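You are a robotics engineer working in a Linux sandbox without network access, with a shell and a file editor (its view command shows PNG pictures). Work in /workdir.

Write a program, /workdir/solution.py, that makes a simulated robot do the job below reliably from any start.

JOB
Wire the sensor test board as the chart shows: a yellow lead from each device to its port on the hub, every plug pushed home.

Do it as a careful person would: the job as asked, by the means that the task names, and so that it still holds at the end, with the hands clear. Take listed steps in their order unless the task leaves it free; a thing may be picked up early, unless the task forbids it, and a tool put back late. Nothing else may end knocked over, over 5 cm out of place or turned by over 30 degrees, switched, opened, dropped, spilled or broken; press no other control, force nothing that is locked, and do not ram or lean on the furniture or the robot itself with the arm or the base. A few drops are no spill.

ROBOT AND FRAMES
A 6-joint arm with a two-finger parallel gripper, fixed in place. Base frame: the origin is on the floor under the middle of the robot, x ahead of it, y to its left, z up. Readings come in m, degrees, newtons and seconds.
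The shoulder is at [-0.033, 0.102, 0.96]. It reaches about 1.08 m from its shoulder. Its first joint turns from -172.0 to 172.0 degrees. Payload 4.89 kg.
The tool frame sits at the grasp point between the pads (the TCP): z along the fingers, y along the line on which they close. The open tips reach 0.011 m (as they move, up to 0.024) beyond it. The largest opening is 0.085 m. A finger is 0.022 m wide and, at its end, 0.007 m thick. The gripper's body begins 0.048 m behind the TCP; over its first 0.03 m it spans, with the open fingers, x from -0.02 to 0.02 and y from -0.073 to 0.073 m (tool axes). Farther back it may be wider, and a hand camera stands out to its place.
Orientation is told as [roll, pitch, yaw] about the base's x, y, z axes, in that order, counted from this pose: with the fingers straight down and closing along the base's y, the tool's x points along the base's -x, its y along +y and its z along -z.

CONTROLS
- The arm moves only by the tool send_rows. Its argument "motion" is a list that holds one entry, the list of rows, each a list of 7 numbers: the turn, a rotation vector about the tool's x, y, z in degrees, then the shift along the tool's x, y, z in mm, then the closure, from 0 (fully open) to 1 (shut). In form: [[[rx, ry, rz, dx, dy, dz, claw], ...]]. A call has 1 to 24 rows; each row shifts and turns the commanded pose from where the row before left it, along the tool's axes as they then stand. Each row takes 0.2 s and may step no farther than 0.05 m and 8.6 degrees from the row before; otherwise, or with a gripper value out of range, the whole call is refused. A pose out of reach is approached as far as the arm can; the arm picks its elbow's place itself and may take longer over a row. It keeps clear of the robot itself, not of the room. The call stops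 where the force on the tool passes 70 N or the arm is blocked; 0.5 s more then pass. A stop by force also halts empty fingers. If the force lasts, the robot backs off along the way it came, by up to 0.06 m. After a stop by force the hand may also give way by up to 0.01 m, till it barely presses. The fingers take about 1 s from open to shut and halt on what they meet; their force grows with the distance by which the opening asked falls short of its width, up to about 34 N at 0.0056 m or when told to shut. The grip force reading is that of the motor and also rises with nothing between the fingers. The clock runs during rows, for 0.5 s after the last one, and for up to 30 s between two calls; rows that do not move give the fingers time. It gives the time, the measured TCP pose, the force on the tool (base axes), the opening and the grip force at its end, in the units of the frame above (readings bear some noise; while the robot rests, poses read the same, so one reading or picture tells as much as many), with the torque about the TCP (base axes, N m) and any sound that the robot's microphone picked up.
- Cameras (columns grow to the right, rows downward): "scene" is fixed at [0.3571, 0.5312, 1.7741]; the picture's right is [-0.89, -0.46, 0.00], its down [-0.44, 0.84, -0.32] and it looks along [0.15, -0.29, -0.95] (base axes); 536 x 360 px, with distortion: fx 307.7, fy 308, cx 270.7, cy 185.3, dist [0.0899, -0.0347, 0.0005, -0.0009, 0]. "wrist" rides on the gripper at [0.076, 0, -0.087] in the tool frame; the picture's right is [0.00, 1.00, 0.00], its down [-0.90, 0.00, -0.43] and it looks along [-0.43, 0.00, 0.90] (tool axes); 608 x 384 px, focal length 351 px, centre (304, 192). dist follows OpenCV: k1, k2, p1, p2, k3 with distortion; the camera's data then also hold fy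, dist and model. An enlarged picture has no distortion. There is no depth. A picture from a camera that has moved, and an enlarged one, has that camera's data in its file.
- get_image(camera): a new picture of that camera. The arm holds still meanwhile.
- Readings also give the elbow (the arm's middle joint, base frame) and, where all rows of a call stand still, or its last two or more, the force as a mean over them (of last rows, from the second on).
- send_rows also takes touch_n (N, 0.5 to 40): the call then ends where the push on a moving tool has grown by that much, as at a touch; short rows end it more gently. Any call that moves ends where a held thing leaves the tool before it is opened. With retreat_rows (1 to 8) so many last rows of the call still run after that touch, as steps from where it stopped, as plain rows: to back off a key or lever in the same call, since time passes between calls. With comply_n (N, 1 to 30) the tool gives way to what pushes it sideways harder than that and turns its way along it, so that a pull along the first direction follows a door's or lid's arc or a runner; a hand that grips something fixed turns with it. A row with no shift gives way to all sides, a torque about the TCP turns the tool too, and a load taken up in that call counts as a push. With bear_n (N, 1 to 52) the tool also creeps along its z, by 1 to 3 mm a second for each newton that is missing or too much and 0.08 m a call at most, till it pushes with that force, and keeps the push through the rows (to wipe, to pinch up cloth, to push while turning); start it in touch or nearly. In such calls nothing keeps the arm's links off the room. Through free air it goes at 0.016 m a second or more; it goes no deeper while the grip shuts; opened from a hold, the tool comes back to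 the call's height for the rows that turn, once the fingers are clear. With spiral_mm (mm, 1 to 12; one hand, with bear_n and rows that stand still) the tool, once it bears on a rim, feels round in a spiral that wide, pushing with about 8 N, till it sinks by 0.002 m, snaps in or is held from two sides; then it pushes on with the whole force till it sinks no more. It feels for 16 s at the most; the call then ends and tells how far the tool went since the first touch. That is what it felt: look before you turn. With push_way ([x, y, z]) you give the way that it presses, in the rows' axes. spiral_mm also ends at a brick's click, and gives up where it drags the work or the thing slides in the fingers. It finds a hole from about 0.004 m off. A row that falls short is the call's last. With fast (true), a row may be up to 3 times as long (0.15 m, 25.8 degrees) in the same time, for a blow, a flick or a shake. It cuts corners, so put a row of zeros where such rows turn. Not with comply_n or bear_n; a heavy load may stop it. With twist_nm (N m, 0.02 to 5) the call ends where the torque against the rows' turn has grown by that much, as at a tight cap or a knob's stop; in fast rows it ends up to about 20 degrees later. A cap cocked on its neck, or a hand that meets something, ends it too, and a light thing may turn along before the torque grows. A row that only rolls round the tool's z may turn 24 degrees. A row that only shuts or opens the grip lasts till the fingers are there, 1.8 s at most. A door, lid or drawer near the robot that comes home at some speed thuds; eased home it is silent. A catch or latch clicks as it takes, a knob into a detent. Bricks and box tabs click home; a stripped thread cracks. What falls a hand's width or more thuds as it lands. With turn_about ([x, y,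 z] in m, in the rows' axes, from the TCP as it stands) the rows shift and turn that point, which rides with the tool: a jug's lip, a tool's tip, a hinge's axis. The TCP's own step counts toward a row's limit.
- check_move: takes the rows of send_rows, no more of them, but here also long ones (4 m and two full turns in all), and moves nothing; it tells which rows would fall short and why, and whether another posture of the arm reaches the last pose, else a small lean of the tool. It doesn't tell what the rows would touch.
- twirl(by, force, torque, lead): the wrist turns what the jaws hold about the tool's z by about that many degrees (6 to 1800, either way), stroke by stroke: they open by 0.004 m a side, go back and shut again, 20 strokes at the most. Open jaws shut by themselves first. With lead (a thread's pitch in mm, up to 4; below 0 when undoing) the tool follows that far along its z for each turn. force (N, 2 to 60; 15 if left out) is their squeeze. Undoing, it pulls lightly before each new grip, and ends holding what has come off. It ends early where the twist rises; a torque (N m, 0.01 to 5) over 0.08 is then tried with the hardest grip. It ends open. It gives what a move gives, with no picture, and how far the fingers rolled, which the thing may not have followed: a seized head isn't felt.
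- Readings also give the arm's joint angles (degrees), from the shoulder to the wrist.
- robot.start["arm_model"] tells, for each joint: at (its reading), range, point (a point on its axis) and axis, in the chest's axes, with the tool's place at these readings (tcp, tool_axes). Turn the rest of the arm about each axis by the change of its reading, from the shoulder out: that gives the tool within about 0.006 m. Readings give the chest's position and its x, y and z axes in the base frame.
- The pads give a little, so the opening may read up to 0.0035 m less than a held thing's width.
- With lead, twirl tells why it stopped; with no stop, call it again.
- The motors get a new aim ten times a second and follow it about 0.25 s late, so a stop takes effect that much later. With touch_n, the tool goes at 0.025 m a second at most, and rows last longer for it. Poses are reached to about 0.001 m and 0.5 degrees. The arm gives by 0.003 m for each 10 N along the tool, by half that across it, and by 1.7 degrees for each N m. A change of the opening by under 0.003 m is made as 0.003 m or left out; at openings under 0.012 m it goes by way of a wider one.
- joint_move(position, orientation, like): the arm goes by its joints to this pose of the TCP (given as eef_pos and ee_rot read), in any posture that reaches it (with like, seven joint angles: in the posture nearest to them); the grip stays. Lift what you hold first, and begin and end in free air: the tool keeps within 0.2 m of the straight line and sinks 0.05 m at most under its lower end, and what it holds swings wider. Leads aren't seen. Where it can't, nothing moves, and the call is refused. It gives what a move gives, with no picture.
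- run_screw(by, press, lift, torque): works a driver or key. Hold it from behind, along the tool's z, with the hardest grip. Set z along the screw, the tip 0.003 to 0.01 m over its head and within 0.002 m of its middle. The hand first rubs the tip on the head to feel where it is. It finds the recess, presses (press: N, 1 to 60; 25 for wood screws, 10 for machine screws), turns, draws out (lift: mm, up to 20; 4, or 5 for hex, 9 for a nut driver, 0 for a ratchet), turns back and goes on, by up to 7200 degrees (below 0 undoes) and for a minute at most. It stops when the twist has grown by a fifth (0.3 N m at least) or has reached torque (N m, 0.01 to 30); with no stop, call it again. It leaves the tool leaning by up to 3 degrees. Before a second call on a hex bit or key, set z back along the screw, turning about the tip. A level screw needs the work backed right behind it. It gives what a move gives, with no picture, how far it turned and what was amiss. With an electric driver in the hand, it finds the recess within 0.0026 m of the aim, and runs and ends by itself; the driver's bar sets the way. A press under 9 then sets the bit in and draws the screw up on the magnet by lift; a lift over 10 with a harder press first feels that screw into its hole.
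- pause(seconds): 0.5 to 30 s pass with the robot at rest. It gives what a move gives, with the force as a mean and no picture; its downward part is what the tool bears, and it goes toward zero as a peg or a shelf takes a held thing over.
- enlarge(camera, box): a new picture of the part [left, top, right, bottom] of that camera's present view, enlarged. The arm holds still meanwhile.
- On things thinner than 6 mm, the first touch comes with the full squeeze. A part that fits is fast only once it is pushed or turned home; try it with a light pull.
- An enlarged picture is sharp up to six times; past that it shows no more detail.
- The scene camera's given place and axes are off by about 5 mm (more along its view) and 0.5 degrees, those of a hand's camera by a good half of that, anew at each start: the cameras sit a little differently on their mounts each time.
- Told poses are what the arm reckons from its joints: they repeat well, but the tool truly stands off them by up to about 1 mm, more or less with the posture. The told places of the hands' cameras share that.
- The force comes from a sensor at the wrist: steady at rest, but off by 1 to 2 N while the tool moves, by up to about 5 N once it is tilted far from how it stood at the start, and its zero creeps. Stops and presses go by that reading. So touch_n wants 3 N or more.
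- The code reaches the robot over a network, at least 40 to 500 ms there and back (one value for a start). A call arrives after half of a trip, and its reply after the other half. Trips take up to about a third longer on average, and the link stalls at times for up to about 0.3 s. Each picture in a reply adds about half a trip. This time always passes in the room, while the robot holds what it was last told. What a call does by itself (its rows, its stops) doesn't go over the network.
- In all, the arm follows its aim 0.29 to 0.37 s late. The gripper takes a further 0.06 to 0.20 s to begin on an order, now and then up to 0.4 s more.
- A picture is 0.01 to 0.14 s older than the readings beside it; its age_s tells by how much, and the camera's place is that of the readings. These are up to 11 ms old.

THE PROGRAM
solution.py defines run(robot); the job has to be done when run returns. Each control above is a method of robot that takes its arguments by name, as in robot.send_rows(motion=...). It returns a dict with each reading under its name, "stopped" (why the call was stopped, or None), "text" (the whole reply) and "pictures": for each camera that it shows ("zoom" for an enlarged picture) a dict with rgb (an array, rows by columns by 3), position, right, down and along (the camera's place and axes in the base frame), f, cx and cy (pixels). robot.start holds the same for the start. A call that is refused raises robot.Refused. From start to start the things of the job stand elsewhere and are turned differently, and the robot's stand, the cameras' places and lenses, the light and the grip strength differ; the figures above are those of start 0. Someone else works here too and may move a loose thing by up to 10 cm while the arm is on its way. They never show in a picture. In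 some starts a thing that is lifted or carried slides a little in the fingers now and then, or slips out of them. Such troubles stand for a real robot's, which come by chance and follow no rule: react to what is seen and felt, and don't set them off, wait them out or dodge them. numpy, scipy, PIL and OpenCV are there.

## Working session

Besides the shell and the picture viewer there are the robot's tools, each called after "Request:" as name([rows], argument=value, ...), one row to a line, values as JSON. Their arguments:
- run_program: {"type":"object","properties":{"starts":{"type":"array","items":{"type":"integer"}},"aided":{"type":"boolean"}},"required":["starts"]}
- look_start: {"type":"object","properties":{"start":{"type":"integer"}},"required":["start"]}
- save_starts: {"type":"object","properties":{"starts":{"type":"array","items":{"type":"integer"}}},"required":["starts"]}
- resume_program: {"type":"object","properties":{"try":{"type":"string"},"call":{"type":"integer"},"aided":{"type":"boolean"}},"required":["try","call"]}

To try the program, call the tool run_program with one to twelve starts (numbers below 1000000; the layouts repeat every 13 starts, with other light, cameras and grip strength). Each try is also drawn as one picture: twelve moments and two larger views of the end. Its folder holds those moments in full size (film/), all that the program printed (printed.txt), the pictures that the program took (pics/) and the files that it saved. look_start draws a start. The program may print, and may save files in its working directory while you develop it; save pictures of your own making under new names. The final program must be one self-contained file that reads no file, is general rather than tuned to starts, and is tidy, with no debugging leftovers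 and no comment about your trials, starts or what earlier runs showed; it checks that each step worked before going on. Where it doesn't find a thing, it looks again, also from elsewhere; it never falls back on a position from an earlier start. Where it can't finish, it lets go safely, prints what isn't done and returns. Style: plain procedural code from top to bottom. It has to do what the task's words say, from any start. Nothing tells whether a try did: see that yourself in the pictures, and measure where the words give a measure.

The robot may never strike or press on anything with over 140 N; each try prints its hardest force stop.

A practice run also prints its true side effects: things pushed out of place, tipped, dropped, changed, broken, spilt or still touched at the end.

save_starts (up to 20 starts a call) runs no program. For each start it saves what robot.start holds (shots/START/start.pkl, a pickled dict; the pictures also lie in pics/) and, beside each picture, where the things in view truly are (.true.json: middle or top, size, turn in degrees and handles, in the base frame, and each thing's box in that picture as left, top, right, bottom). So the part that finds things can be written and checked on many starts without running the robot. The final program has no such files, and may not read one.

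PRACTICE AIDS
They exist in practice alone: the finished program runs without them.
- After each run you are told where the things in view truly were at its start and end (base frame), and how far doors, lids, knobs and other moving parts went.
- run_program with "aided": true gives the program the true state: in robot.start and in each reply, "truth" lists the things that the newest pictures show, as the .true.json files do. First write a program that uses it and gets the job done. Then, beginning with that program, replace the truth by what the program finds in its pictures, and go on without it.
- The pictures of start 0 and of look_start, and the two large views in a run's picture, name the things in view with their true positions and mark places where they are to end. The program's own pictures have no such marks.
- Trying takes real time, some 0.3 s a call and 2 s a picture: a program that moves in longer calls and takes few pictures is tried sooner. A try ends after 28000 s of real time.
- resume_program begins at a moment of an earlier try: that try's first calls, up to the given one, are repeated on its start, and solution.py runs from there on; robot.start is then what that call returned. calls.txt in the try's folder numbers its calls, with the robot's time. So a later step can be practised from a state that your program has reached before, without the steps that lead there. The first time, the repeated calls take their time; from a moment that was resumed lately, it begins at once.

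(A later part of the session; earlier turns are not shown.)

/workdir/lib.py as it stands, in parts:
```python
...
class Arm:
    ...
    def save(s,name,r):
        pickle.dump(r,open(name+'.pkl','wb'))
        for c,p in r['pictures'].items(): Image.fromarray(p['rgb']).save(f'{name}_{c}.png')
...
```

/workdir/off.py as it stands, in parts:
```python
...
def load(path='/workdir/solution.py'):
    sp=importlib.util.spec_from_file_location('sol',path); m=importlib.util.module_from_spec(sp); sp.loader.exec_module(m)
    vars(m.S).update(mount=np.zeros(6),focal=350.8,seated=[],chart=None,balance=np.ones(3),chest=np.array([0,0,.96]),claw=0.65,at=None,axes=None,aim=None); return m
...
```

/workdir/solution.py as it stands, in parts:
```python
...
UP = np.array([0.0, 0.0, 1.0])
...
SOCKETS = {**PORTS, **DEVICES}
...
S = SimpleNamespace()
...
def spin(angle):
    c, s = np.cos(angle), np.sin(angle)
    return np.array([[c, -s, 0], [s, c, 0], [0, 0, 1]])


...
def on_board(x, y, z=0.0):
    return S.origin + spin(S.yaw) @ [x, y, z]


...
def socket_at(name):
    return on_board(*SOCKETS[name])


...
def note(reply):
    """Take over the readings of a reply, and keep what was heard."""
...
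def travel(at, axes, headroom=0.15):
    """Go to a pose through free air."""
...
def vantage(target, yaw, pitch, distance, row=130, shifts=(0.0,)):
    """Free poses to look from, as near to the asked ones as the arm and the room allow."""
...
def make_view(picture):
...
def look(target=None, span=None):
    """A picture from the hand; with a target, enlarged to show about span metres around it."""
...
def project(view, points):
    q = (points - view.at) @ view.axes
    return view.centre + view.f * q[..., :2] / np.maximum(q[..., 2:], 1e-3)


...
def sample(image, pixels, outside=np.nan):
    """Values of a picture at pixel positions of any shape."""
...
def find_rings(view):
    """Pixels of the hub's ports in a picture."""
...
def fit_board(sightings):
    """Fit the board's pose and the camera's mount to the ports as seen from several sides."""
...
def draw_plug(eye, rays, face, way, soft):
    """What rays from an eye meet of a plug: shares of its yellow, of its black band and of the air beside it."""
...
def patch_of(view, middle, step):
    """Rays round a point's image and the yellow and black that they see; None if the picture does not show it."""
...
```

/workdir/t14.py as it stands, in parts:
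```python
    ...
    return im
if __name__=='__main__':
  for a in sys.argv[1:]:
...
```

View /workdir/runs/035_start503/film.png

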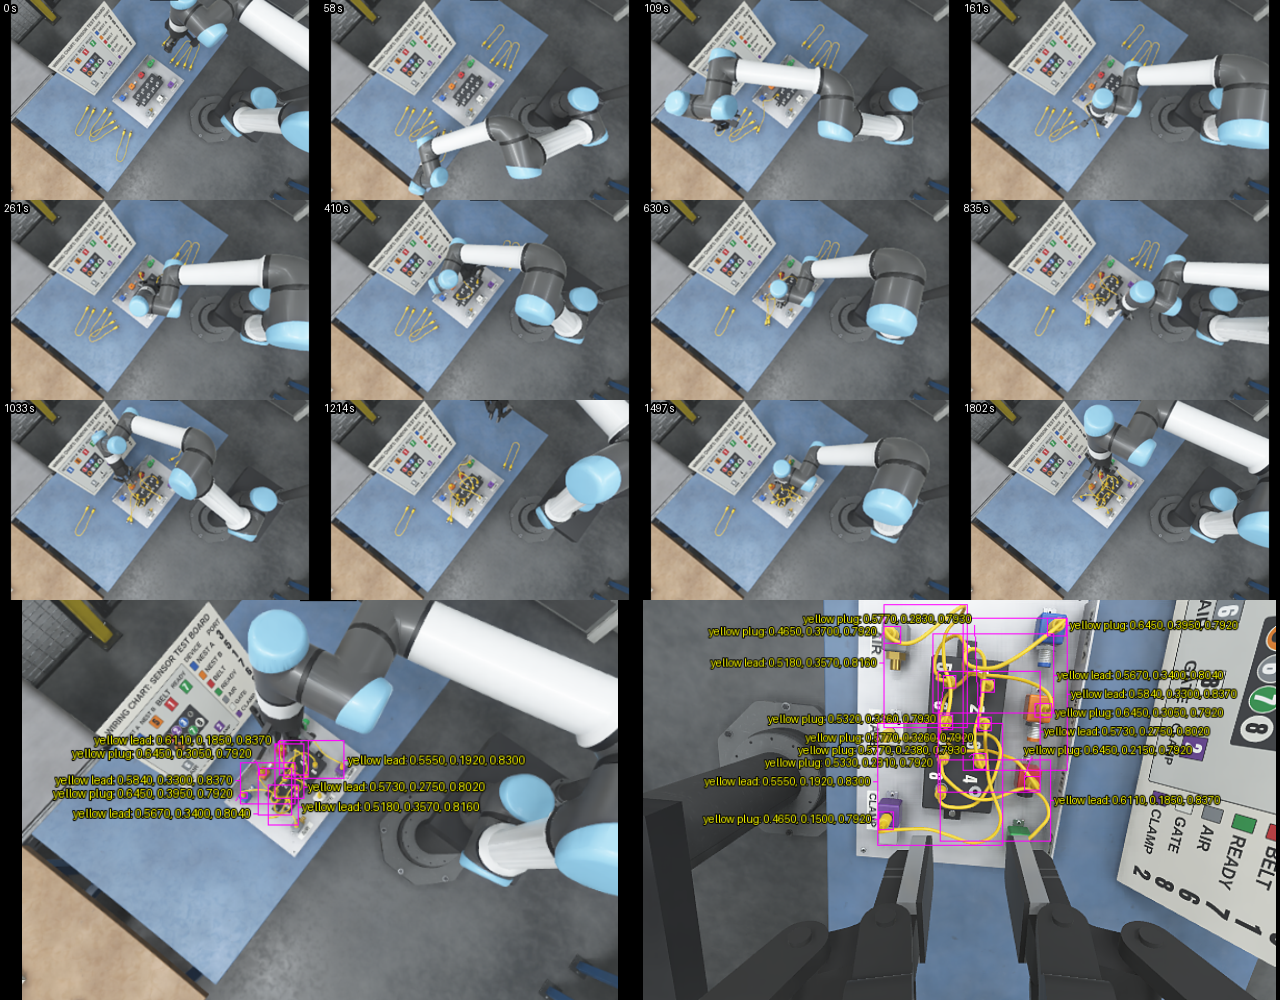

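```bash
cd /workdir && cat > endpics.py <<'E'
import sys,glob
from PIL import Image, ImageDraw
run=sys.argv[1]; starts=sys.argv[2:]
W=Image.new('RGB',(608*3,384*len(starts)))
for r,s in enumerate(starts):
    fs=sorted(glob.glob(f'runs/{run}_start{s}/pics/*_zoom.png'),key=lambda f:int(f.split('/')[-1].split('_')[0]))[-3:]
    for c,f in enumerate(fs):
        i=Image.open(f).convert('RGB').resize((608,384)); ImageDraw.Draw(i).text((3,3),s,fill=(255,0,255)); W.paste(i,(608*c,384*r))
W.save(f'v/end_{starts[0]}.png')
E
python3 endpics.py 035 501 502 503; python3 endpics.py 035 504 505 506; python3 endpics.py 035 507 508 509; python3 endpics.py 035 510 511 512; for d in runs/035_*; do echo $d $(grep -c . $d/calls.txt); done; sed -n 1,5p runs/035_start503/calls.txt | cut -c1-250
```

```text
runs/035_start501 550
runs/035_start502 573
runs/035_start503 841
runs/035_start504 988
runs/035_start505 564
runs/035_start506 519
runs/035_start507 519
runs/035_start508 560
runs/035_start509 515
runs/035_start510 515
runs/035_start511 575
runs/035_start512 535
1 3.0 s send_rows
2 3.1 s enlarge
3 4.6 s enlarge
4 8.2 s send_rows
5 8.3 s enlarge
```

View /workdir/v/end_501.png

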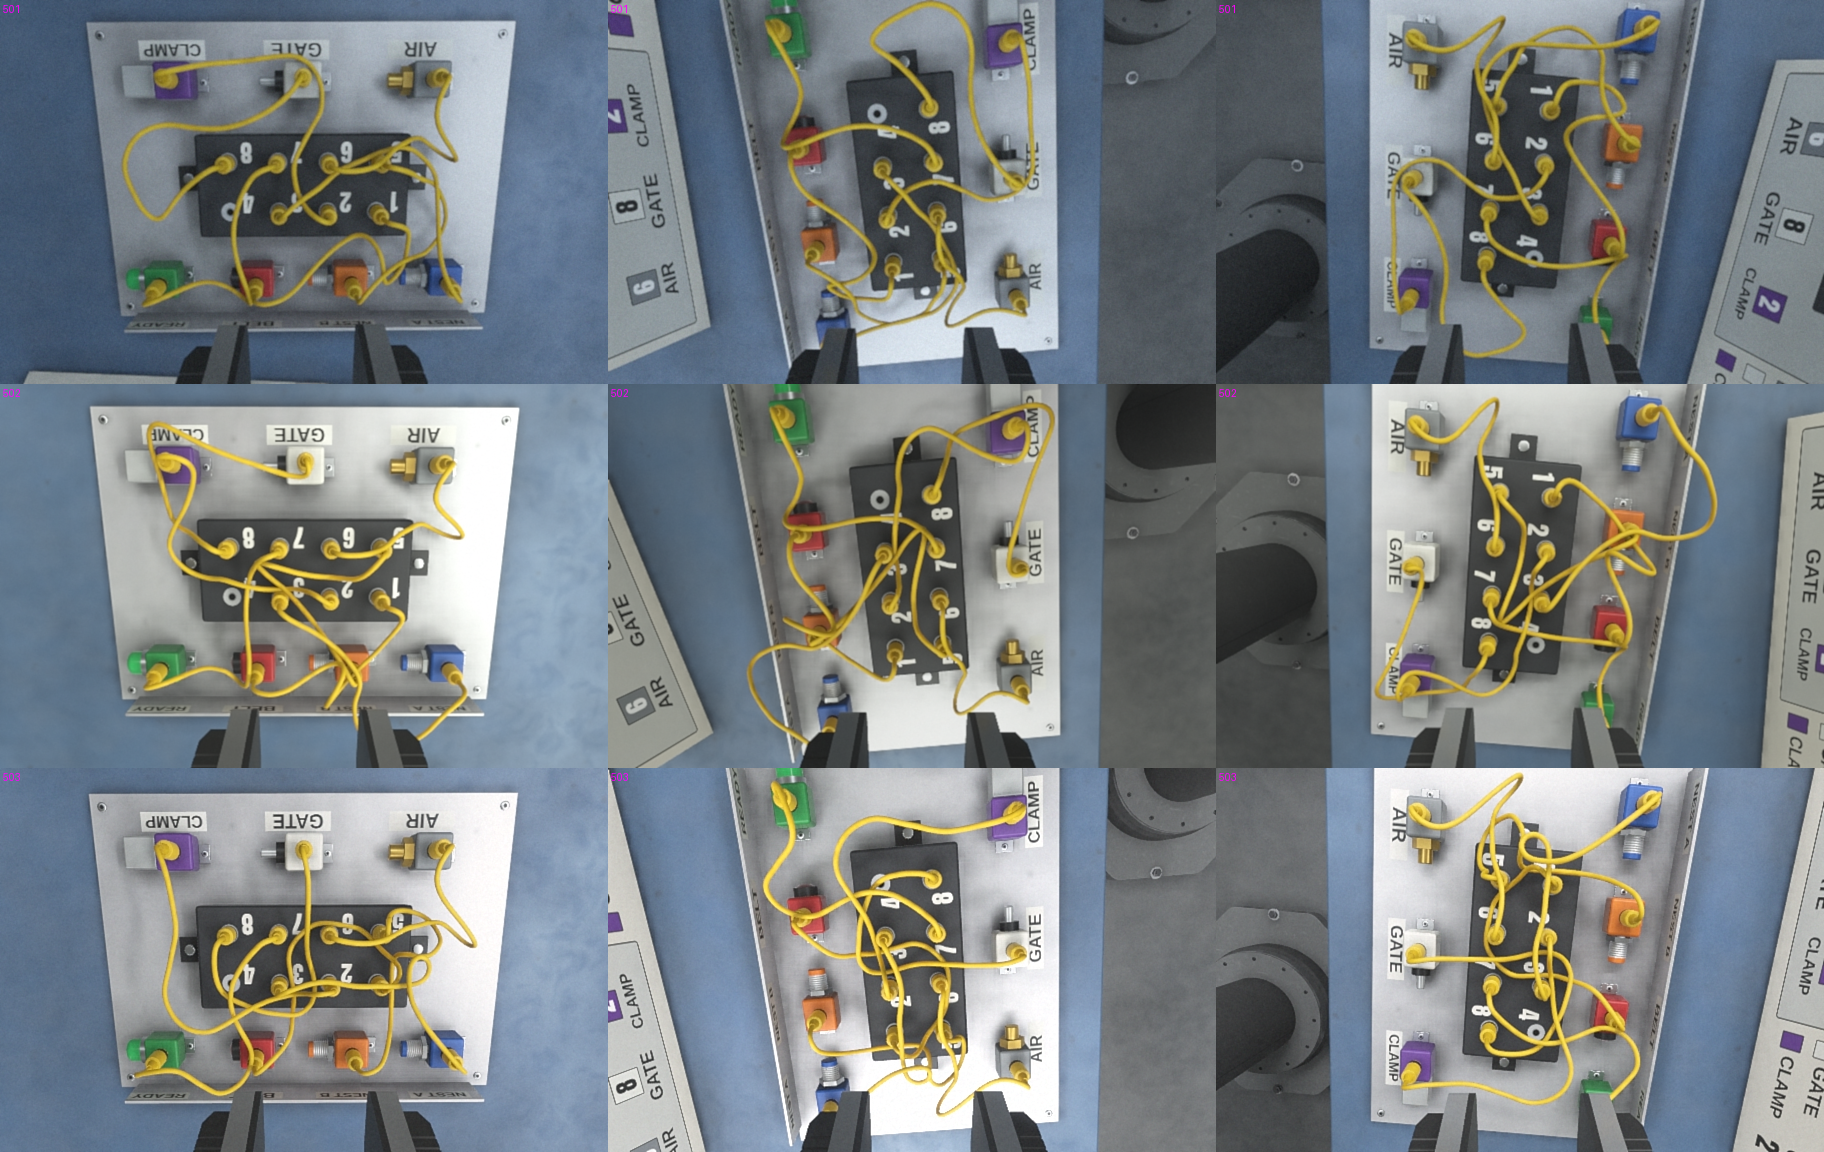

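View /workdir/v/end_504.png

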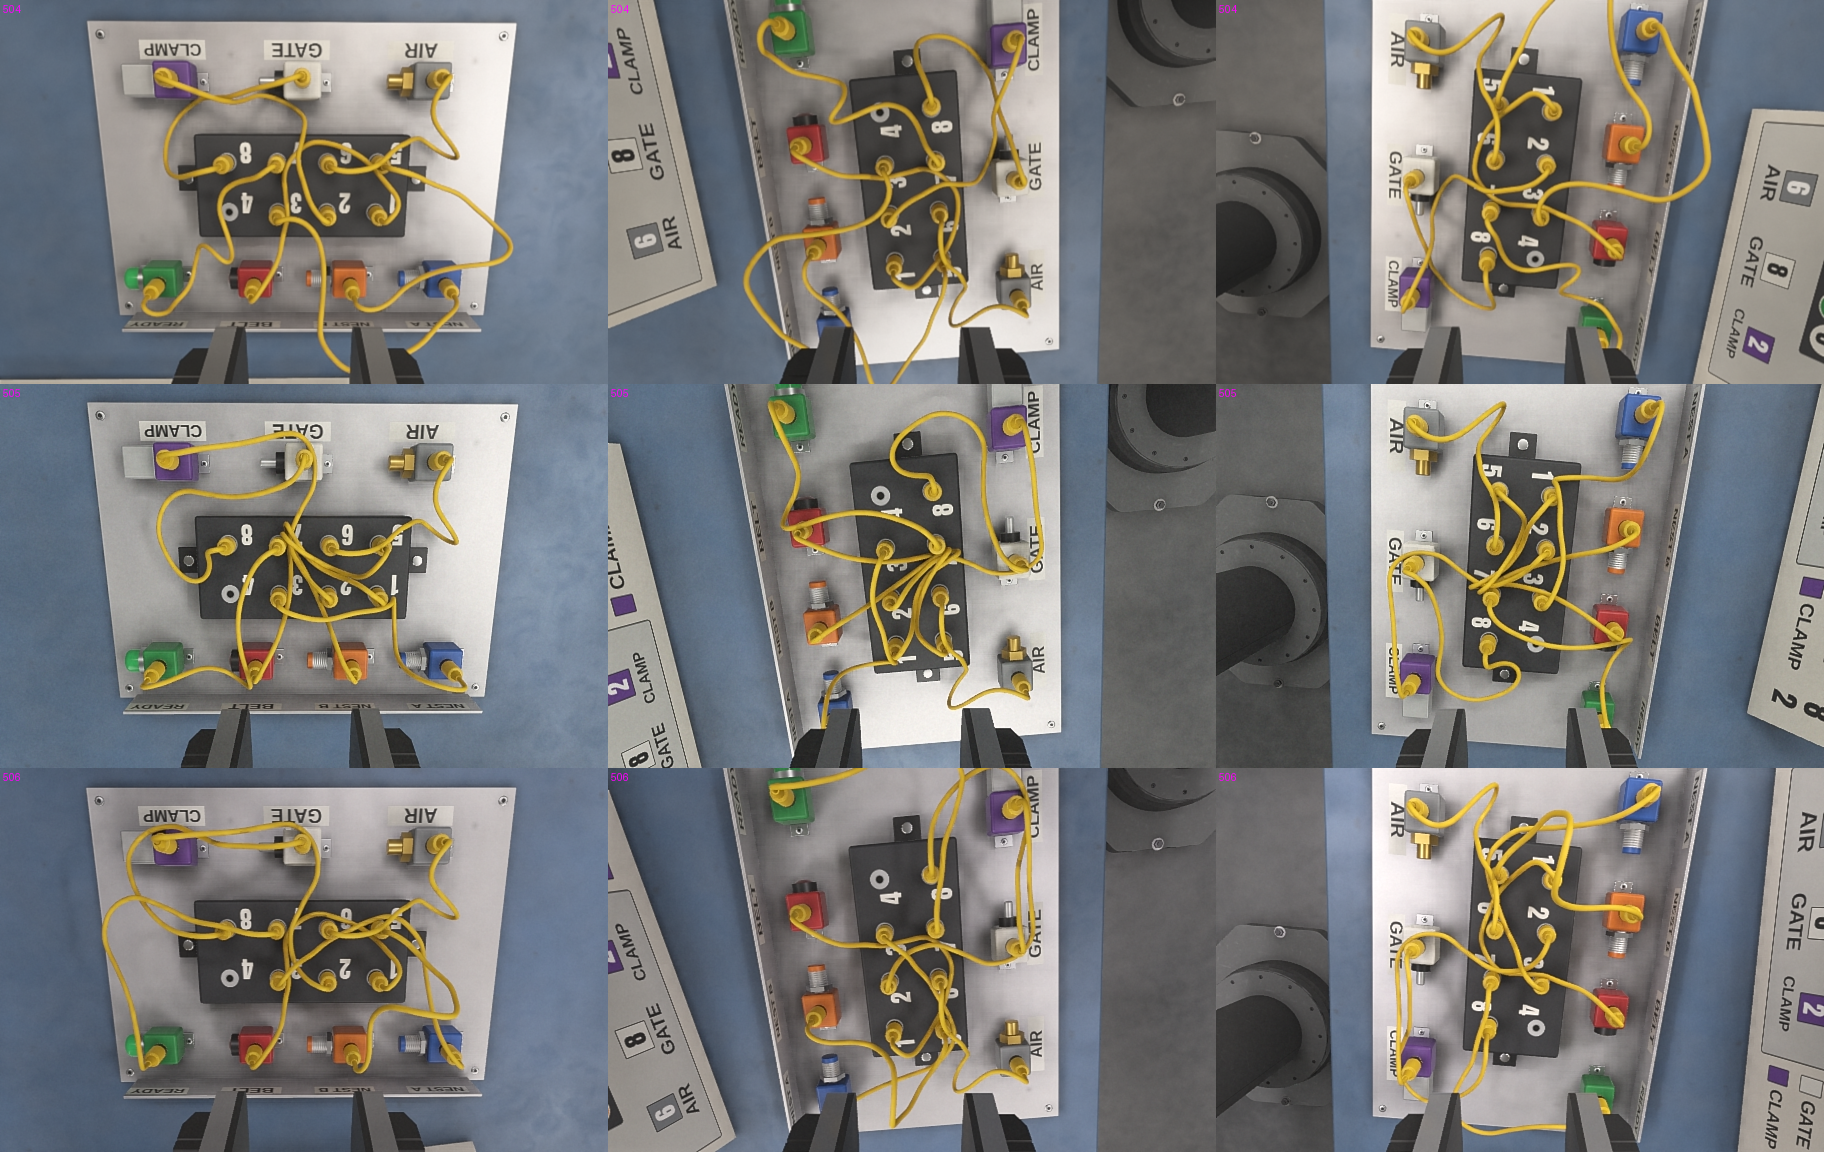

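View /workdir/v/end_507.png

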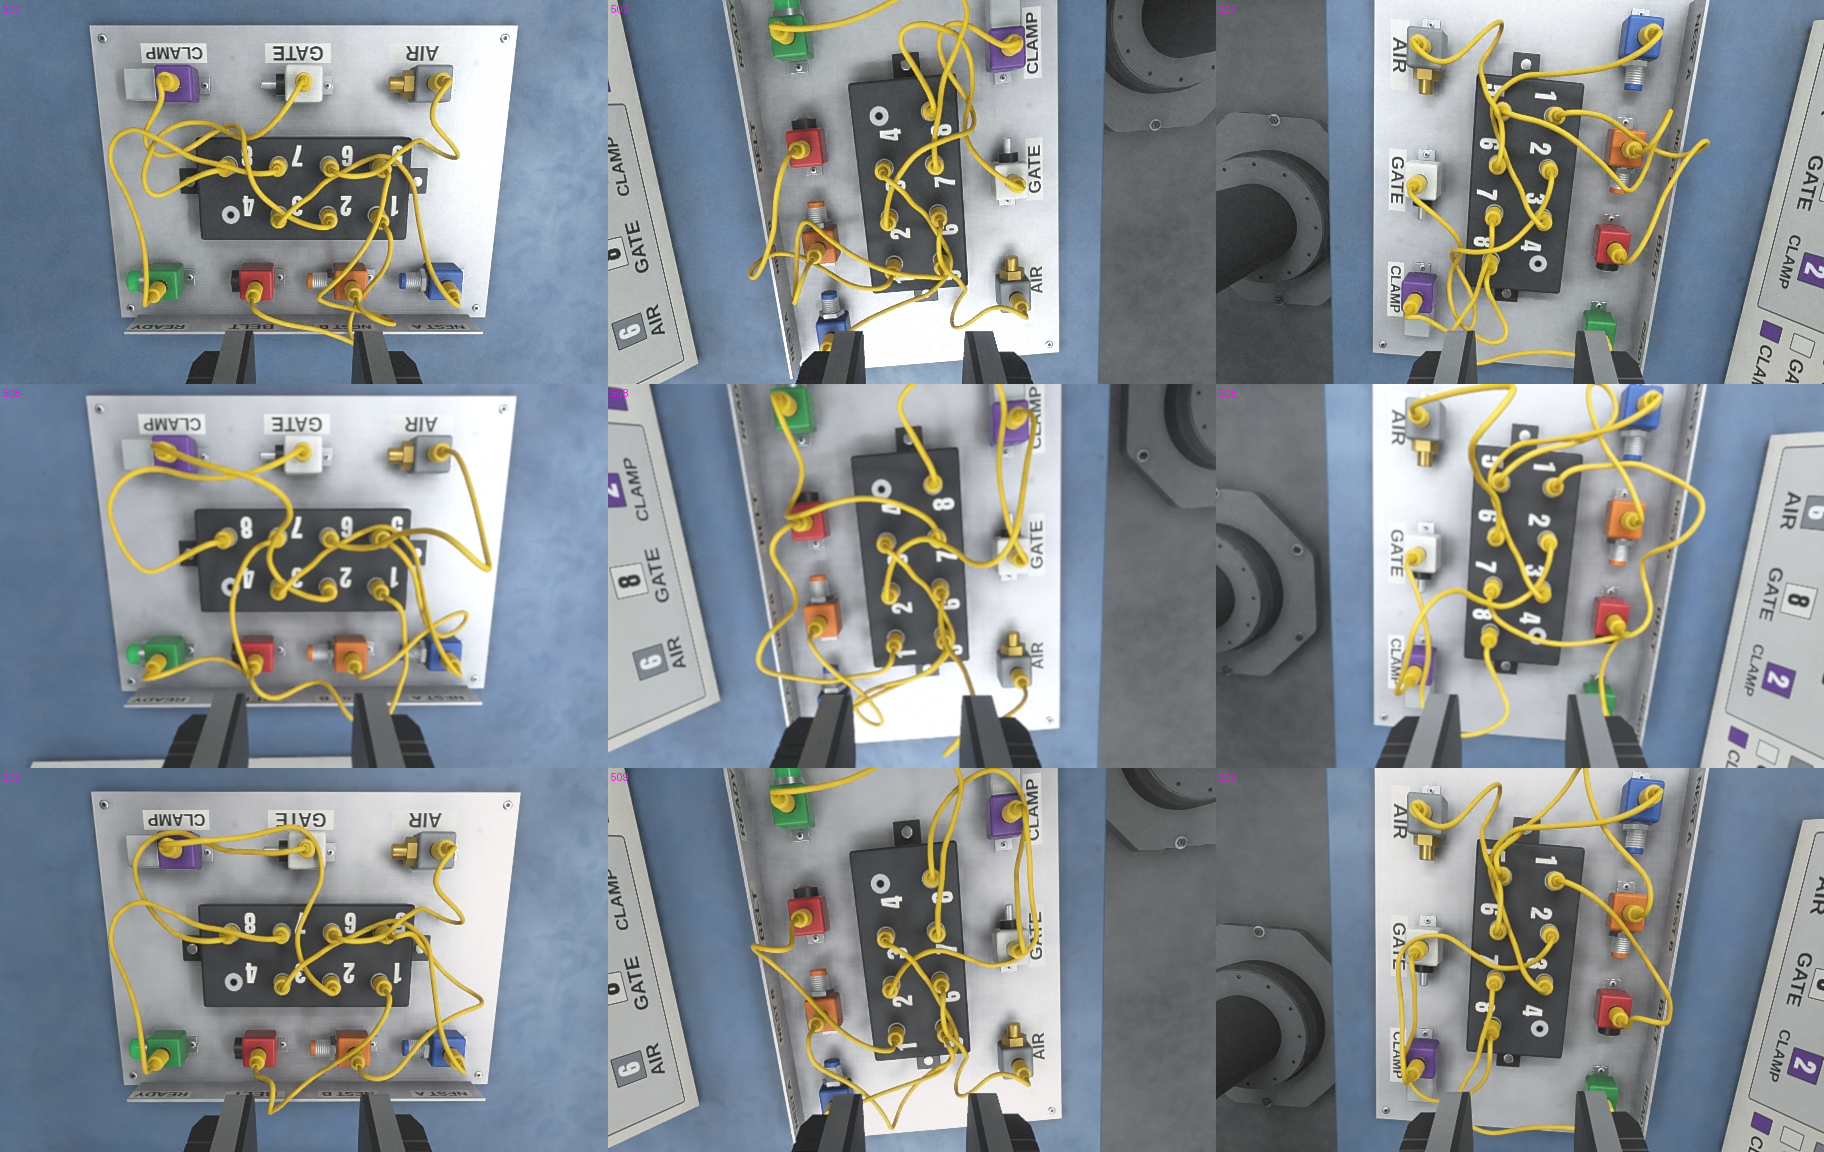

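View /workdir/v/end_510.png

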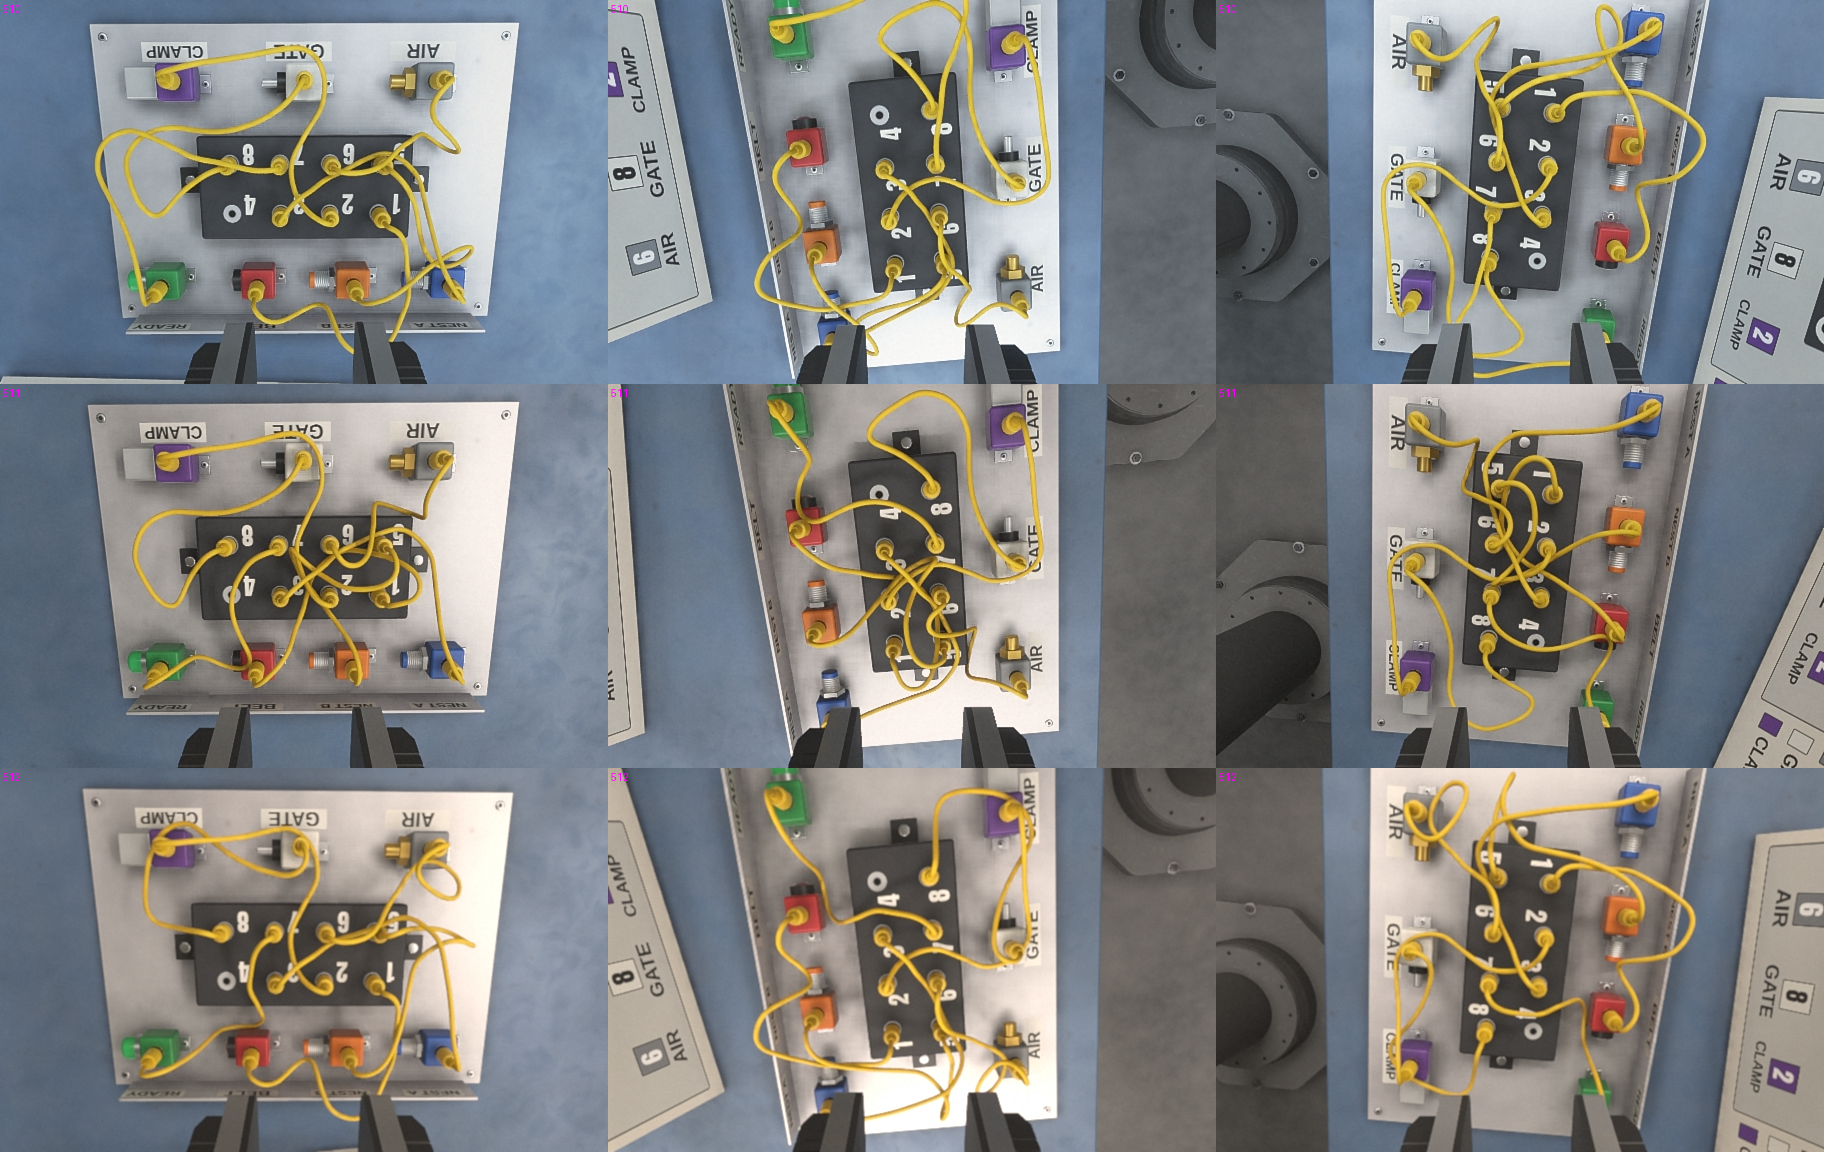

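```bash
cd /workdir && cp solution.py final_035.py && cmp solution.py runs/035_start504/solution.py && echo same && cat > audit.py <<'E'
import numpy as np
def run(robot):
    seen = []
    for cam in ("wrist", "scene"):
        for t in robot.get_image(camera=cam).get("truth") or []:
            if "plug" in str(t.get("name")) or "lead" in str(t.get("name")):
                item = (t["name"].split()[-1], *np.round(t["centre"], 4).tolist())
                if not any(item[0] == s[0] and np.allclose(item[1:], s[1:], atol=0.002) for s in seen):
                    seen.append(item)
                    print(cam, item)
E
cp audit.py solution.py; tail -2 runs/035_start504/calls.txt; cut -d' ' -f4- runs/035_start504/calls.txt | sort | uniq -c
```

```text
same
987 2111.4 s send_rows
988 2111.7 s enlarge
    215 enlarge
      8 pause
    765 send_rows
```

Request:
resume_program(try="035_start504", call=988, aided=true)

```text
start 504: the program ran to its end; ended at 2113 s after 2 calls; force stops 0; side effects: none; picture: runs/036_start504/film.png
truly, at the start (base frame, m): yellow lead middle [0.447, 0.63, 0.743]; yellow plug middle [0.462, 0.53, 0.747], turned 28.0 degrees; yellow plug middle [0.499, 0.543, 0.747], turned -168.0 degrees; yellow lead middle [0.639, 0.656, 0.743]; yellow plug middle [0.594, 0.564, 0.747], turned -8.0 degrees; yellow plug middle [0.632, 0.554, 0.747], turned 156.0 degrees; yellow lead middle [0.783, 0.503, 0.743]; yellow plug middle [0.811, 0.405, 0.747], turned 38.0 degrees; yellow plug middle [0.847, 0.424, 0.747], turned -166.0 degrees; yellow lead middle [0.756, 0.635, 0.743]; yellow plug middle [0.781, 0.536, 0.747], turned 32.0 degrees; yellow plug middle [0.819, 0.555, 0.747], turned -164.0 degrees; yellow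 lead middle [0.559, -0.129, 0.743]; yellow plug middle [0.538, -0.029, 0.747], turned 9.0 degrees; yellow plug middle [0.578, -0.029, 0.747], turned 167.0 degrees; yellow lead middle [0.661, -0.072, 0.743]
truly, at the end (base frame, m): yellow lead middle [0.617, 0.272, 0.808]; yellow plug middle [0.695, 0.215, 0.792], turned -113.0 degrees; yellow plug middle [0.627, 0.326, 0.792], turned -70.0 degrees; yellow lead middle [0.563, 0.353, 0.806]; yellow plug middle [0.583, 0.282, 0.792], turned -128.0 degrees; yellow plug middle [0.515, 0.37, 0.792], turned -148.0 degrees; yellow lead middle [0.683, 0.307, 0.863]; yellow plug middle [0.695, 0.394, 0.793], turned 71.0 degrees; yellow plug middle [0.627, 0.238, 0.792], turned -46.0 degrees; yellow lead middle [0.641, 0.367, 0.835]; yellow plug middle [0.583, 0.326, 0.793], turned -95.0 degrees; yellow plug middle [0.695, 0.305, 0.792], turned 9.0 degrees; yellow lead middle [0.553, 0.184, 0.797]; yellow plug middle [0.515, 0.26, 0.792], turned 0.0 degrees; yellow plug middle [0.583, 0.193, 0.792], turned -72.0 degrees; yellow lead middle [0.65, 0.18, 0.811]
wrist ('lead', 0.617, 0.272, 0.808)
wrist ('plug', 0.695, 0.215, 0.792)
wrist ('plug', 0.627, 0.326, 0.792)
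wrist ('lead', 0.563, 0.353, 0.806)
wrist ('plug', 0.583, 0.282, 0.792)
wrist ('plug', 0.515, 0.37, 0.792)
wrist ('lead', 0.683, 0.307, 0.863)
wrist ('plug', 0.695, 0.394, 0.793)
wrist ('plug', 0.627, 0.238, 0.792)
wrist ('lead', 0.641, 0.367, 0.835)
wrist ('plug', 0.583, 0.326, 0.793)
wrist ('plug', 0.695, 0.305, 0.792)
wrist ('lead', 0.553, 0.184, 0.797)
wrist ('plug', 0.515, 0.26, 0.792)
wrist ('plug', 0.583, 0.193, 0.792)
wrist ('lead', 0.65, 0.18, 0.811)
```

```bash
cd /workdir && cat > audit.py <<'E'
import numpy as np
def run(robot):
    seen = []
    def take(reply):
        lead = None
        for t in reply.get("truth") or []:
            kind = str(t.get("name")).split()[-1]
            if kind == "plug" and tuple(np.round(t["centre"], 4)) not in [s for s in seen]:
                seen.append(tuple(np.round(t["centre"], 4)))
                order.append((lead, [float(v) for v in t["centre"]]))
            if kind == "lead":
                lead = [float(v) for v in t["centre"]]
    order = []
    for box in ([200, 150, 330, 270], [300, 150, 440, 270], [200, 200, 440, 300], [220, 90, 320, 170], [330, 200, 430, 290], [240, 0, 440, 120]):
        take(robot.enlarge(camera="wrist", box=box))
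    take(robot.get_image(camera="wrist"))
    groups = {}
    for lead, c in order:
        groups.setdefault(str(lead), []).append(c)
    print(len(order), "plugs")
    for k, v in groups.items():
        print(v)
E
cp audit.py solution.py
```

```text
(no output)
```

Request:
resume_program(try="035_start504", call=988, aided=true)

```text
start 504: the program ran to its end; ended at 2115 s after 7 calls; force stops 0; side effects: none; picture: runs/037_start504/film.png
truly, at the start (base frame, m): yellow lead middle [0.447, 0.63, 0.743]; yellow plug middle [0.462, 0.53, 0.747], turned 28.0 degrees; yellow plug middle [0.499, 0.543, 0.747], turned -168.0 degrees; yellow lead middle [0.639, 0.656, 0.743]; yellow plug middle [0.594, 0.564, 0.747], turned -8.0 degrees; yellow plug middle [0.632, 0.554, 0.747], turned 156.0 degrees; yellow lead middle [0.783, 0.503, 0.743]; yellow plug middle [0.811, 0.405, 0.747], turned 38.0 degrees; yellow plug middle [0.847, 0.424, 0.747], turned -166.0 degrees; yellow lead middle [0.756, 0.635, 0.743]; yellow plug middle [0.781, 0.536, 0.747], turned 32.0 degrees; yellow plug middle [0.819, 0.555, 0.747], turned -164.0 degrees; yellow lead middle [0.559, -0.129, 0.743]; yellow plug middle [0.538, -0.029, 0.747], turned 9.0 degrees; yellow plug middle [0.578, -0.029, 0.747], turned 167.0 degrees; yellow lead middle [0.661, -0.072, 0.743]
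truly, at the end (base frame, m): yellow lead middle [0.617, 0.272, 0.808]; yellow plug middle [0.695, 0.215, 0.792], turned -113.0 degrees; yellow plug middle [0.627, 0.326, 0.792], turned -70.0 degrees; yellow lead middle [0.563, 0.353, 0.806]; yellow plug middle [0.583, 0.282, 0.792], turned -128.0 degrees; yellow plug middle [0.515, 0.37, 0.792], turned -148.0 degrees; yellow lead middle [0.683, 0.307, 0.863]; yellow plug middle [0.695, 0.394, 0.793], turned 71.0 degrees; yellow plug middle [0.627, 0.238, 0.792], turned -46.0 degrees; yellow lead middle [0.641, 0.367, 0.835]; yellow plug middle [0.583, 0.326, 0.793], turned -95.0 degrees; yellow plug middle [0.695, 0.305, 0.792], turned 9.0 degrees; yellow lead middle [0.553, 0.184, 0.797]; yellow plug middle [0.515, 0.26, 0.792], turned 0.0 degrees; yellow plug middle [0.583, 0.193, 0.792], turned -72.0 degrees; yellow lead middle [0.65, 0.18, 0.811]
10 plugs
[[0.695, 0.215, 0.792], [0.627, 0.326, 0.792]]
[[0.583, 0.282, 0.792], [0.515, 0.37, 0.792]]
[[0.695, 0.394, 0.793], [0.627, 0.238, 0.792]]
[[0.583, 0.326, 0.793], [0.695, 0.305, 0.792]]
[[0.515, 0.26, 0.792], [0.583, 0.193, 0.792]]
```

```bash
cd /workdir && cat > audit.py <<'E'
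import numpy as np
from scipy.spatial.transform import Rotation
def run(robot):
    seen, order = [], []
    def take(reply):
        lead = None
        for t in reply.get("truth") or []:
            kind = str(t.get("name")).split()[-1]
            if kind == "plug" and tuple(t["centre"]) not in seen:
                seen.append(tuple(t["centre"]))
                order.append((lead, [float(v) for v in t["centre"]]))
            if kind == "lead":
                lead = [float(v) for v in t["centre"]]
    r = robot.get_image(camera="wrist"); take(r)
    axes = Rotation.from_euler("xyz", r["ee_rot"], degrees=True).as_matrix() * [-1, 1, -1]
    for k in range(12):
        d = np.array([0, -30.0, 0]) @ axes
        robot.send_rows(motion=[[[0, 0, 0, *map(float, d), 0.69]]])
        take(robot.get_image(camera="wrist"))
        if len(order) >= 14: break
    groups = {}
    for lead, c in order:
        groups.setdefault(str(lead), []).append(c)
    print(len(order), "plugs")
    for k, v in groups.items():
        print(k, v)
E
cp audit.py solution.py
```

```text
(no output)
```

Request:
resume_program(try="035_start504", call=988, aided=true)

```text
start 504: the program crashed; ended at 2112 s after 1 calls; force stops 0; side effects: none; picture: runs/038_start504/film.png
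truly, at the start (base frame, m): yellow lead middle [0.447, 0.63, 0.743]; yellow plug middle [0.462, 0.53, 0.747], turned 28.0 degrees; yellow plug middle [0.499, 0.543, 0.747], turned -168.0 degrees; yellow lead middle [0.639, 0.656, 0.743]; yellow plug middle [0.594, 0.564, 0.747], turned -8.0 degrees; yellow plug middle [0.632, 0.554, 0.747], turned 156.0 degrees; yellow lead middle [0.783, 0.503, 0.743]; yellow plug middle [0.811, 0.405, 0.747], turned 38.0 degrees; yellow plug middle [0.847, 0.424, 0.747], turned -166.0 degrees; yellow lead middle [0.756, 0.635, 0.743]; yellow plug middle [0.781, 0.536, 0.747], turned 32.0 degrees; yellow plug middle [0.819, 0.555, 0.747], turned -164.0 degrees; yellow lead middle [0.559, -0.129, 0.743]; yellow plug middle [0.538, -0.029, 0.747], turned 9.0 degrees; yellow plug middle [0.578, -0.029, 0.747], turned 167.0 degrees; yellow lead middle [0.661, -0.072, 0.743]
truly, at the end (base frame, m): yellow lead middle [0.617, 0.272, 0.808]; yellow plug middle [0.695, 0.215, 0.792], turned -113.0 degrees; yellow plug middle [0.627, 0.326, 0.792], turned -70.0 degrees; yellow lead middle [0.563, 0.353, 0.806]; yellow plug middle [0.583, 0.282, 0.792], turned -128.0 degrees; yellow plug middle [0.515, 0.37, 0.792], turned -148.0 degrees; yellow lead middle [0.683, 0.307, 0.863]; yellow plug middle [0.695, 0.394, 0.793], turned 71.0 degrees; yellow plug middle [0.627, 0.238, 0.792], turned -46.0 degrees; yellow lead middle [0.641, 0.367, 0.835]; yellow plug middle [0.583, 0.326, 0.793], turned -95.0 degrees; yellow plug middle [0.695, 0.305, 0.792], turned 9.0 degrees; yellow lead middle [0.553, 0.184, 0.797]; yellow plug middle [0.515, 0.26, 0.792], turned 0.0 degrees; yellow plug middle [0.583, 0.193, 0.792], turned -72.0 degrees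; yellow lead middle [0.65, 0.18, 0.811]
Traceback (most recent call last):
  File "solution.py", line 15, in run
    axes = Rotation.from_euler("xyz", r["ee_rot"], degrees=True).as_matrix() * [-1, 1, -1]
                                      ~^^^^^^^^^^
KeyError: 'ee_rot'
```

```bash
cd /workdir && sed -i 's/r = robot.get_image(camera="wrist"); take(r)/take(robot.get_image(camera="wrist")); r = robot.pause(seconds=0.5)/' audit.py && cp audit.py solution.py
```

```text
(no output)
```

Request:
resume_program(try="035_start504", call=988, aided=true)

```text
start 504: the program ran to its end; ended at 2132 s after 26 calls; force stops 0; side effects: none; picture: runs/039_start504/film.png
truly, at the start (base frame, m): yellow lead middle [0.447, 0.63, 0.743]; yellow plug middle [0.462, 0.53, 0.747], turned 28.0 degrees; yellow plug middle [0.499, 0.543, 0.747], turned -168.0 degrees; yellow lead middle [0.639, 0.656, 0.743]; yellow plug middle [0.594, 0.564, 0.747], turned -8.0 degrees; yellow plug middle [0.632, 0.554, 0.747], turned 156.0 degrees; yellow lead middle [0.783, 0.503, 0.743]; yellow plug middle [0.811, 0.405, 0.747], turned 38.0 degrees; yellow plug middle [0.847, 0.424, 0.747], turned -166.0 degrees; yellow lead middle [0.756, 0.635, 0.743]; yellow plug middle [0.781, 0.536, 0.747], turned 32.0 degrees; yellow plug middle [0.819, 0.555, 0.747], turned -164.0 degrees; yellow lead middle [0.559, -0.129, 0.743]; yellow plug middle [0.538, -0.029, 0.747], turned 9.0 degrees; yellow plug middle [0.578, -0.029, 0.747], turned 167.0 degrees; yellow lead middle [0.661, -0.072, 0.743]
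truly, at the end (base frame, m): yellow lead middle [0.617, 0.272, 0.808]; yellow plug middle [0.695, 0.215, 0.792], turned -113.0 degrees; yellow plug middle [0.627, 0.326, 0.792], turned -70.0 degrees; yellow lead middle [0.563, 0.353, 0.806]; yellow plug middle [0.583, 0.282, 0.792], turned -128.0 degrees; yellow plug middle [0.515, 0.37, 0.792], turned -148.0 degrees; yellow lead middle [0.683, 0.307, 0.863]; yellow plug middle [0.695, 0.394, 0.793], turned 71.0 degrees; yellow plug middle [0.627, 0.238, 0.792], turned -46.0 degrees; yellow lead middle [0.641, 0.367, 0.835]; yellow plug middle [0.583, 0.326, 0.793], turned -95.0 degrees; yellow plug middle [0.695, 0.305, 0.792], turned 9.0 degrees; yellow lead middle [0.553, 0.184, 0.797]; yellow plug middle [0.515, 0.26, 0.792], turned 0.0 degrees; yellow plug middle [0.583, 0.193, 0.792], turned -72.0 degrees; yellow lead middle [0.65, 0.18, 0.811]
10 plugs
[0.617, 0.272, 0.808] [[0.695, 0.215, 0.792], [0.627, 0.326, 0.792]]
[0.563, 0.353, 0.806] [[0.583, 0.282, 0.792], [0.515, 0.37, 0.792]]
[0.683, 0.307, 0.863] [[0.695, 0.394, 0.793], [0.627, 0.238, 0.792]]
[0.641, 0.367, 0.835] [[0.583, 0.326, 0.793], [0.695, 0.305, 0.792]]
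[0.553, 0.184, 0.797] [[0.515, 0.26, 0.792], [0.583, 0.193, 0.792]]
```

```bash
cd /workdir && cp final_035.py solution.py && cmp solution.py runs/035_start504/solution.py && echo restored && cat > height.py <<'E'
import sys,glob,numpy as np,off,cv2
from multiprocessing import Pool
HUB={501:(.505,.31),502:(.505,.16),503:(.555,.26),504:(.605,.26),505:(.555,.21),506:(.555,.31),507:(.555,.21),508:(.705,.21),509:(.605,.31),510:(.655,.21),511:(.505,.31),512:(.605,.26)}
def one(s):
    m=off.load('/workdir/final_035.py'); S=m.S
    fs=sorted(glob.glob(f'runs/035_start{s}/pics/*_zoom.png'),key=lambda f:int(f.split('/')[-1].split('_')[0]))
    S.origin=np.array([*HUB[s],0.7782]); S.yaw=0.0; S.table=0.74
    sight=[]
    for f in fs[1:9]:
        v=m.make_view(off.pic(f)); found=m.find_rings(v)
        if len(found)>=5: sight.append((v,found)); m.fit_board(sight)
    rings=[m.socket_at(p)+0.006*m.spin(a)[0] for p in m.PORTS for a in range(6)]
    white=np.nanmedian([m.sample(v.rgb,m.project(v,np.array(rings))) for v,_ in sight],axis=(0,1)); S.balance=white.mean()/white
    views=[m.make_view(off.pic(f)) for f in fs[-3:]]
    out={}
    zs=np.arange(-0.004,0.0101,0.0005)
    for name in m.SOCKETS:
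        if name==4: continue
        c=m.socket_at(name)
        patches=[p for p in (m.patch_of(v,c+0.015*m.UP,0.0005) for v in views) if p]
        faces=c+(m.SEAT+zs)[:,None]*m.UP; ways=np.tile(-m.UP,(len(zs),1))
        sc=0
        for eye,rays,seen,black in patches:
            y,b,_=m.draw_plug(eye,rays,faces,ways,0.0007)
            near=np.linalg.norm(np.cross(rays,c+0.004*m.UP-eye),axis=1)<0.011
            sc=sc-(np.minimum((y-seen)**2,1)*near).sum(-1)
        out[name]=round(float(zs[np.argmax(sc)])*1000,1)
    return s,len(sight),out
if __name__=='__main__':
    with Pool(4) as p:
        for s,n,o in p.map(one,list(HUB)): print(s,n,' '.join(f'{k}:{v}' for k,v in o.items()))
E
time python3 height.py
```

```text
restored
501 7 1:1.0 2:2.5 3:2.0 5:-4.0 6:7.0 7:5.0 8:3.5 NEST A:9.0 NEST B:10.0 BELT:3.5 READY:6.5 AIR:-3.0 GATE:0.0 CLAMP:1.0
502 7 1:1.0 2:2.0 3:-1.5 5:-0.5 6:7.5 7:6.0 8:2.0 NEST A:1.5 NEST B:0.0 BELT:3.0 READY:6.0 AIR:-1.0 GATE:1.5 CLAMP:-1.0
503 7 1:-2.0 2:1.0 3:2.0 5:-2.5 6:2.5 7:5.5 8:4.0 NEST A:-1.0 NEST B:7.0 BELT:3.0 READY:9.0 AIR:-2.5 GATE:-2.0 CLAMP:1.0
504 7 1:1.5 2:3.0 3:1.5 5:-1.0 6:7.0 7:5.5 8:2.5 NEST A:10.0 NEST B:5.5 BELT:3.5 READY:-1.5 AIR:-1.0 GATE:0.0 CLAMP:-2.5
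505 7 1:-2.5 2:0.5 3:1.0 5:-0.5 6:4.5 7:4.5 8:1.5 NEST A:9.5 NEST B:3.5 BELT:1.5 READY:0.0 AIR:-2.0 GATE:-1.5 CLAMP:-1.0
506 7 1:-1.0 2:2.0 3:-0.5 5:-4.0 6:6.0 7:4.0 8:0.0 NEST A:9.5 NEST B:3.5 BELT:2.5 READY:-1.0 AIR:-2.5 GATE:0.5 CLAMP:0.5
507 7 1:1.5 2:2.5 3:0.5 5:-3.5 6:6.0 7:5.5 8:-1.5 NEST A:1.0 NEST B:4.5 BELT:4.0 READY:6.5 AIR:-1.5 GATE:-2.0 CLAMP:-1.0
508 7 1:2.0 2:4.0 3:1.0 5:-2.0 6:8.0 7:8.0 8:3.0 NEST A:10.0 NEST B:7.0 BELT:3.5 READY:-2.0 AIR:-0.5 GATE:-2.0 CLAMP:-3.0
509 7 1:1.0 2:3.0 3:1.5 5:-2.5 6:6.0 7:6.5 8:0.5 NEST A:8.5 NEST B:1.0 BELT:3.5 READY:6.5 AIR:-1.5 GATE:0.5 CLAMP:-0.5
510 7 1:2.5 2:3.0 3:3.0 5:-3.5 6:3.5 7:4.0 8:0.5 NEST A:1.5 NEST B:8.0 BELT:4.0 READY:6.5 AIR:-2.5 GATE:-4.0 CLAMP:0.0
511 7 1:-3.0 2:2.5 3:0.5 5:-4.0 6:6.0 7:4.5 8:3.5 NEST A:8.0 NEST B:3.5 BELT:3.5 READY:5.5 AIR:-4.0 GATE:-3.0 CLAMP:-0.5
512 7 1:1.5 2:2.5 3:1.0 5:-3.0 6:7.5 7:6.0 8:2.0 NEST A:3.0 NEST B:10.0 BELT:8.0 READY:6.5 AIR:-3.5 GATE:0.5 CLAMP:-2.0
real	0m31.335s
user	0m58.291s
sys	0m2.071s
```

```bash
cd /workdir && python3 - <<'E'
s=open('final_035.py').read()
s+='''

def run(robot):
    from PIL import Image
    S.robot, S.chest, S.focal = robot, np.array([0, 0, 0.96]), 351.0
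    S.table, S.origin, S.yaw, S.chart, S.pairs = 0.74, np.array([0.605, 0.26, 0.7782]), 0.0, None, {}
    S.mount, S.balance = np.zeros(6), np.ones(3)
    S.claw, S.held, S.heard, S.popped = 0.69, None, "", False
    S.seated = [n for n in SOCKETS if n != 4]
    note(robot.pause(seconds=0.5))
    S.aim = (S.at, S.axes)
    for yaw, names in ((-90, ("READY", "CLAMP", 7, 8)), (-150, ("READY", "BELT", 2, 3)), (-120, (7, 2, "CLAMP", "GATE"))):
        try:
            travel(*vantage(on_board(0, -0.05, 0.01), yaw, -28, 0.33, 130)[0])
        except Trouble as t:
            print(t); continue
        for n in names:
            v = look(socket_at(n) + 0.01 * UP, 0.08)
            Image.fromarray(v.rgb.astype(np.uint8)).save(f"side{yaw}_{str(n)}.png")
        print(yaw, np.round(v.at - S.origin, 2))
'''
open('solution.py','w').write(s)
E
```

```text
(no output)
```

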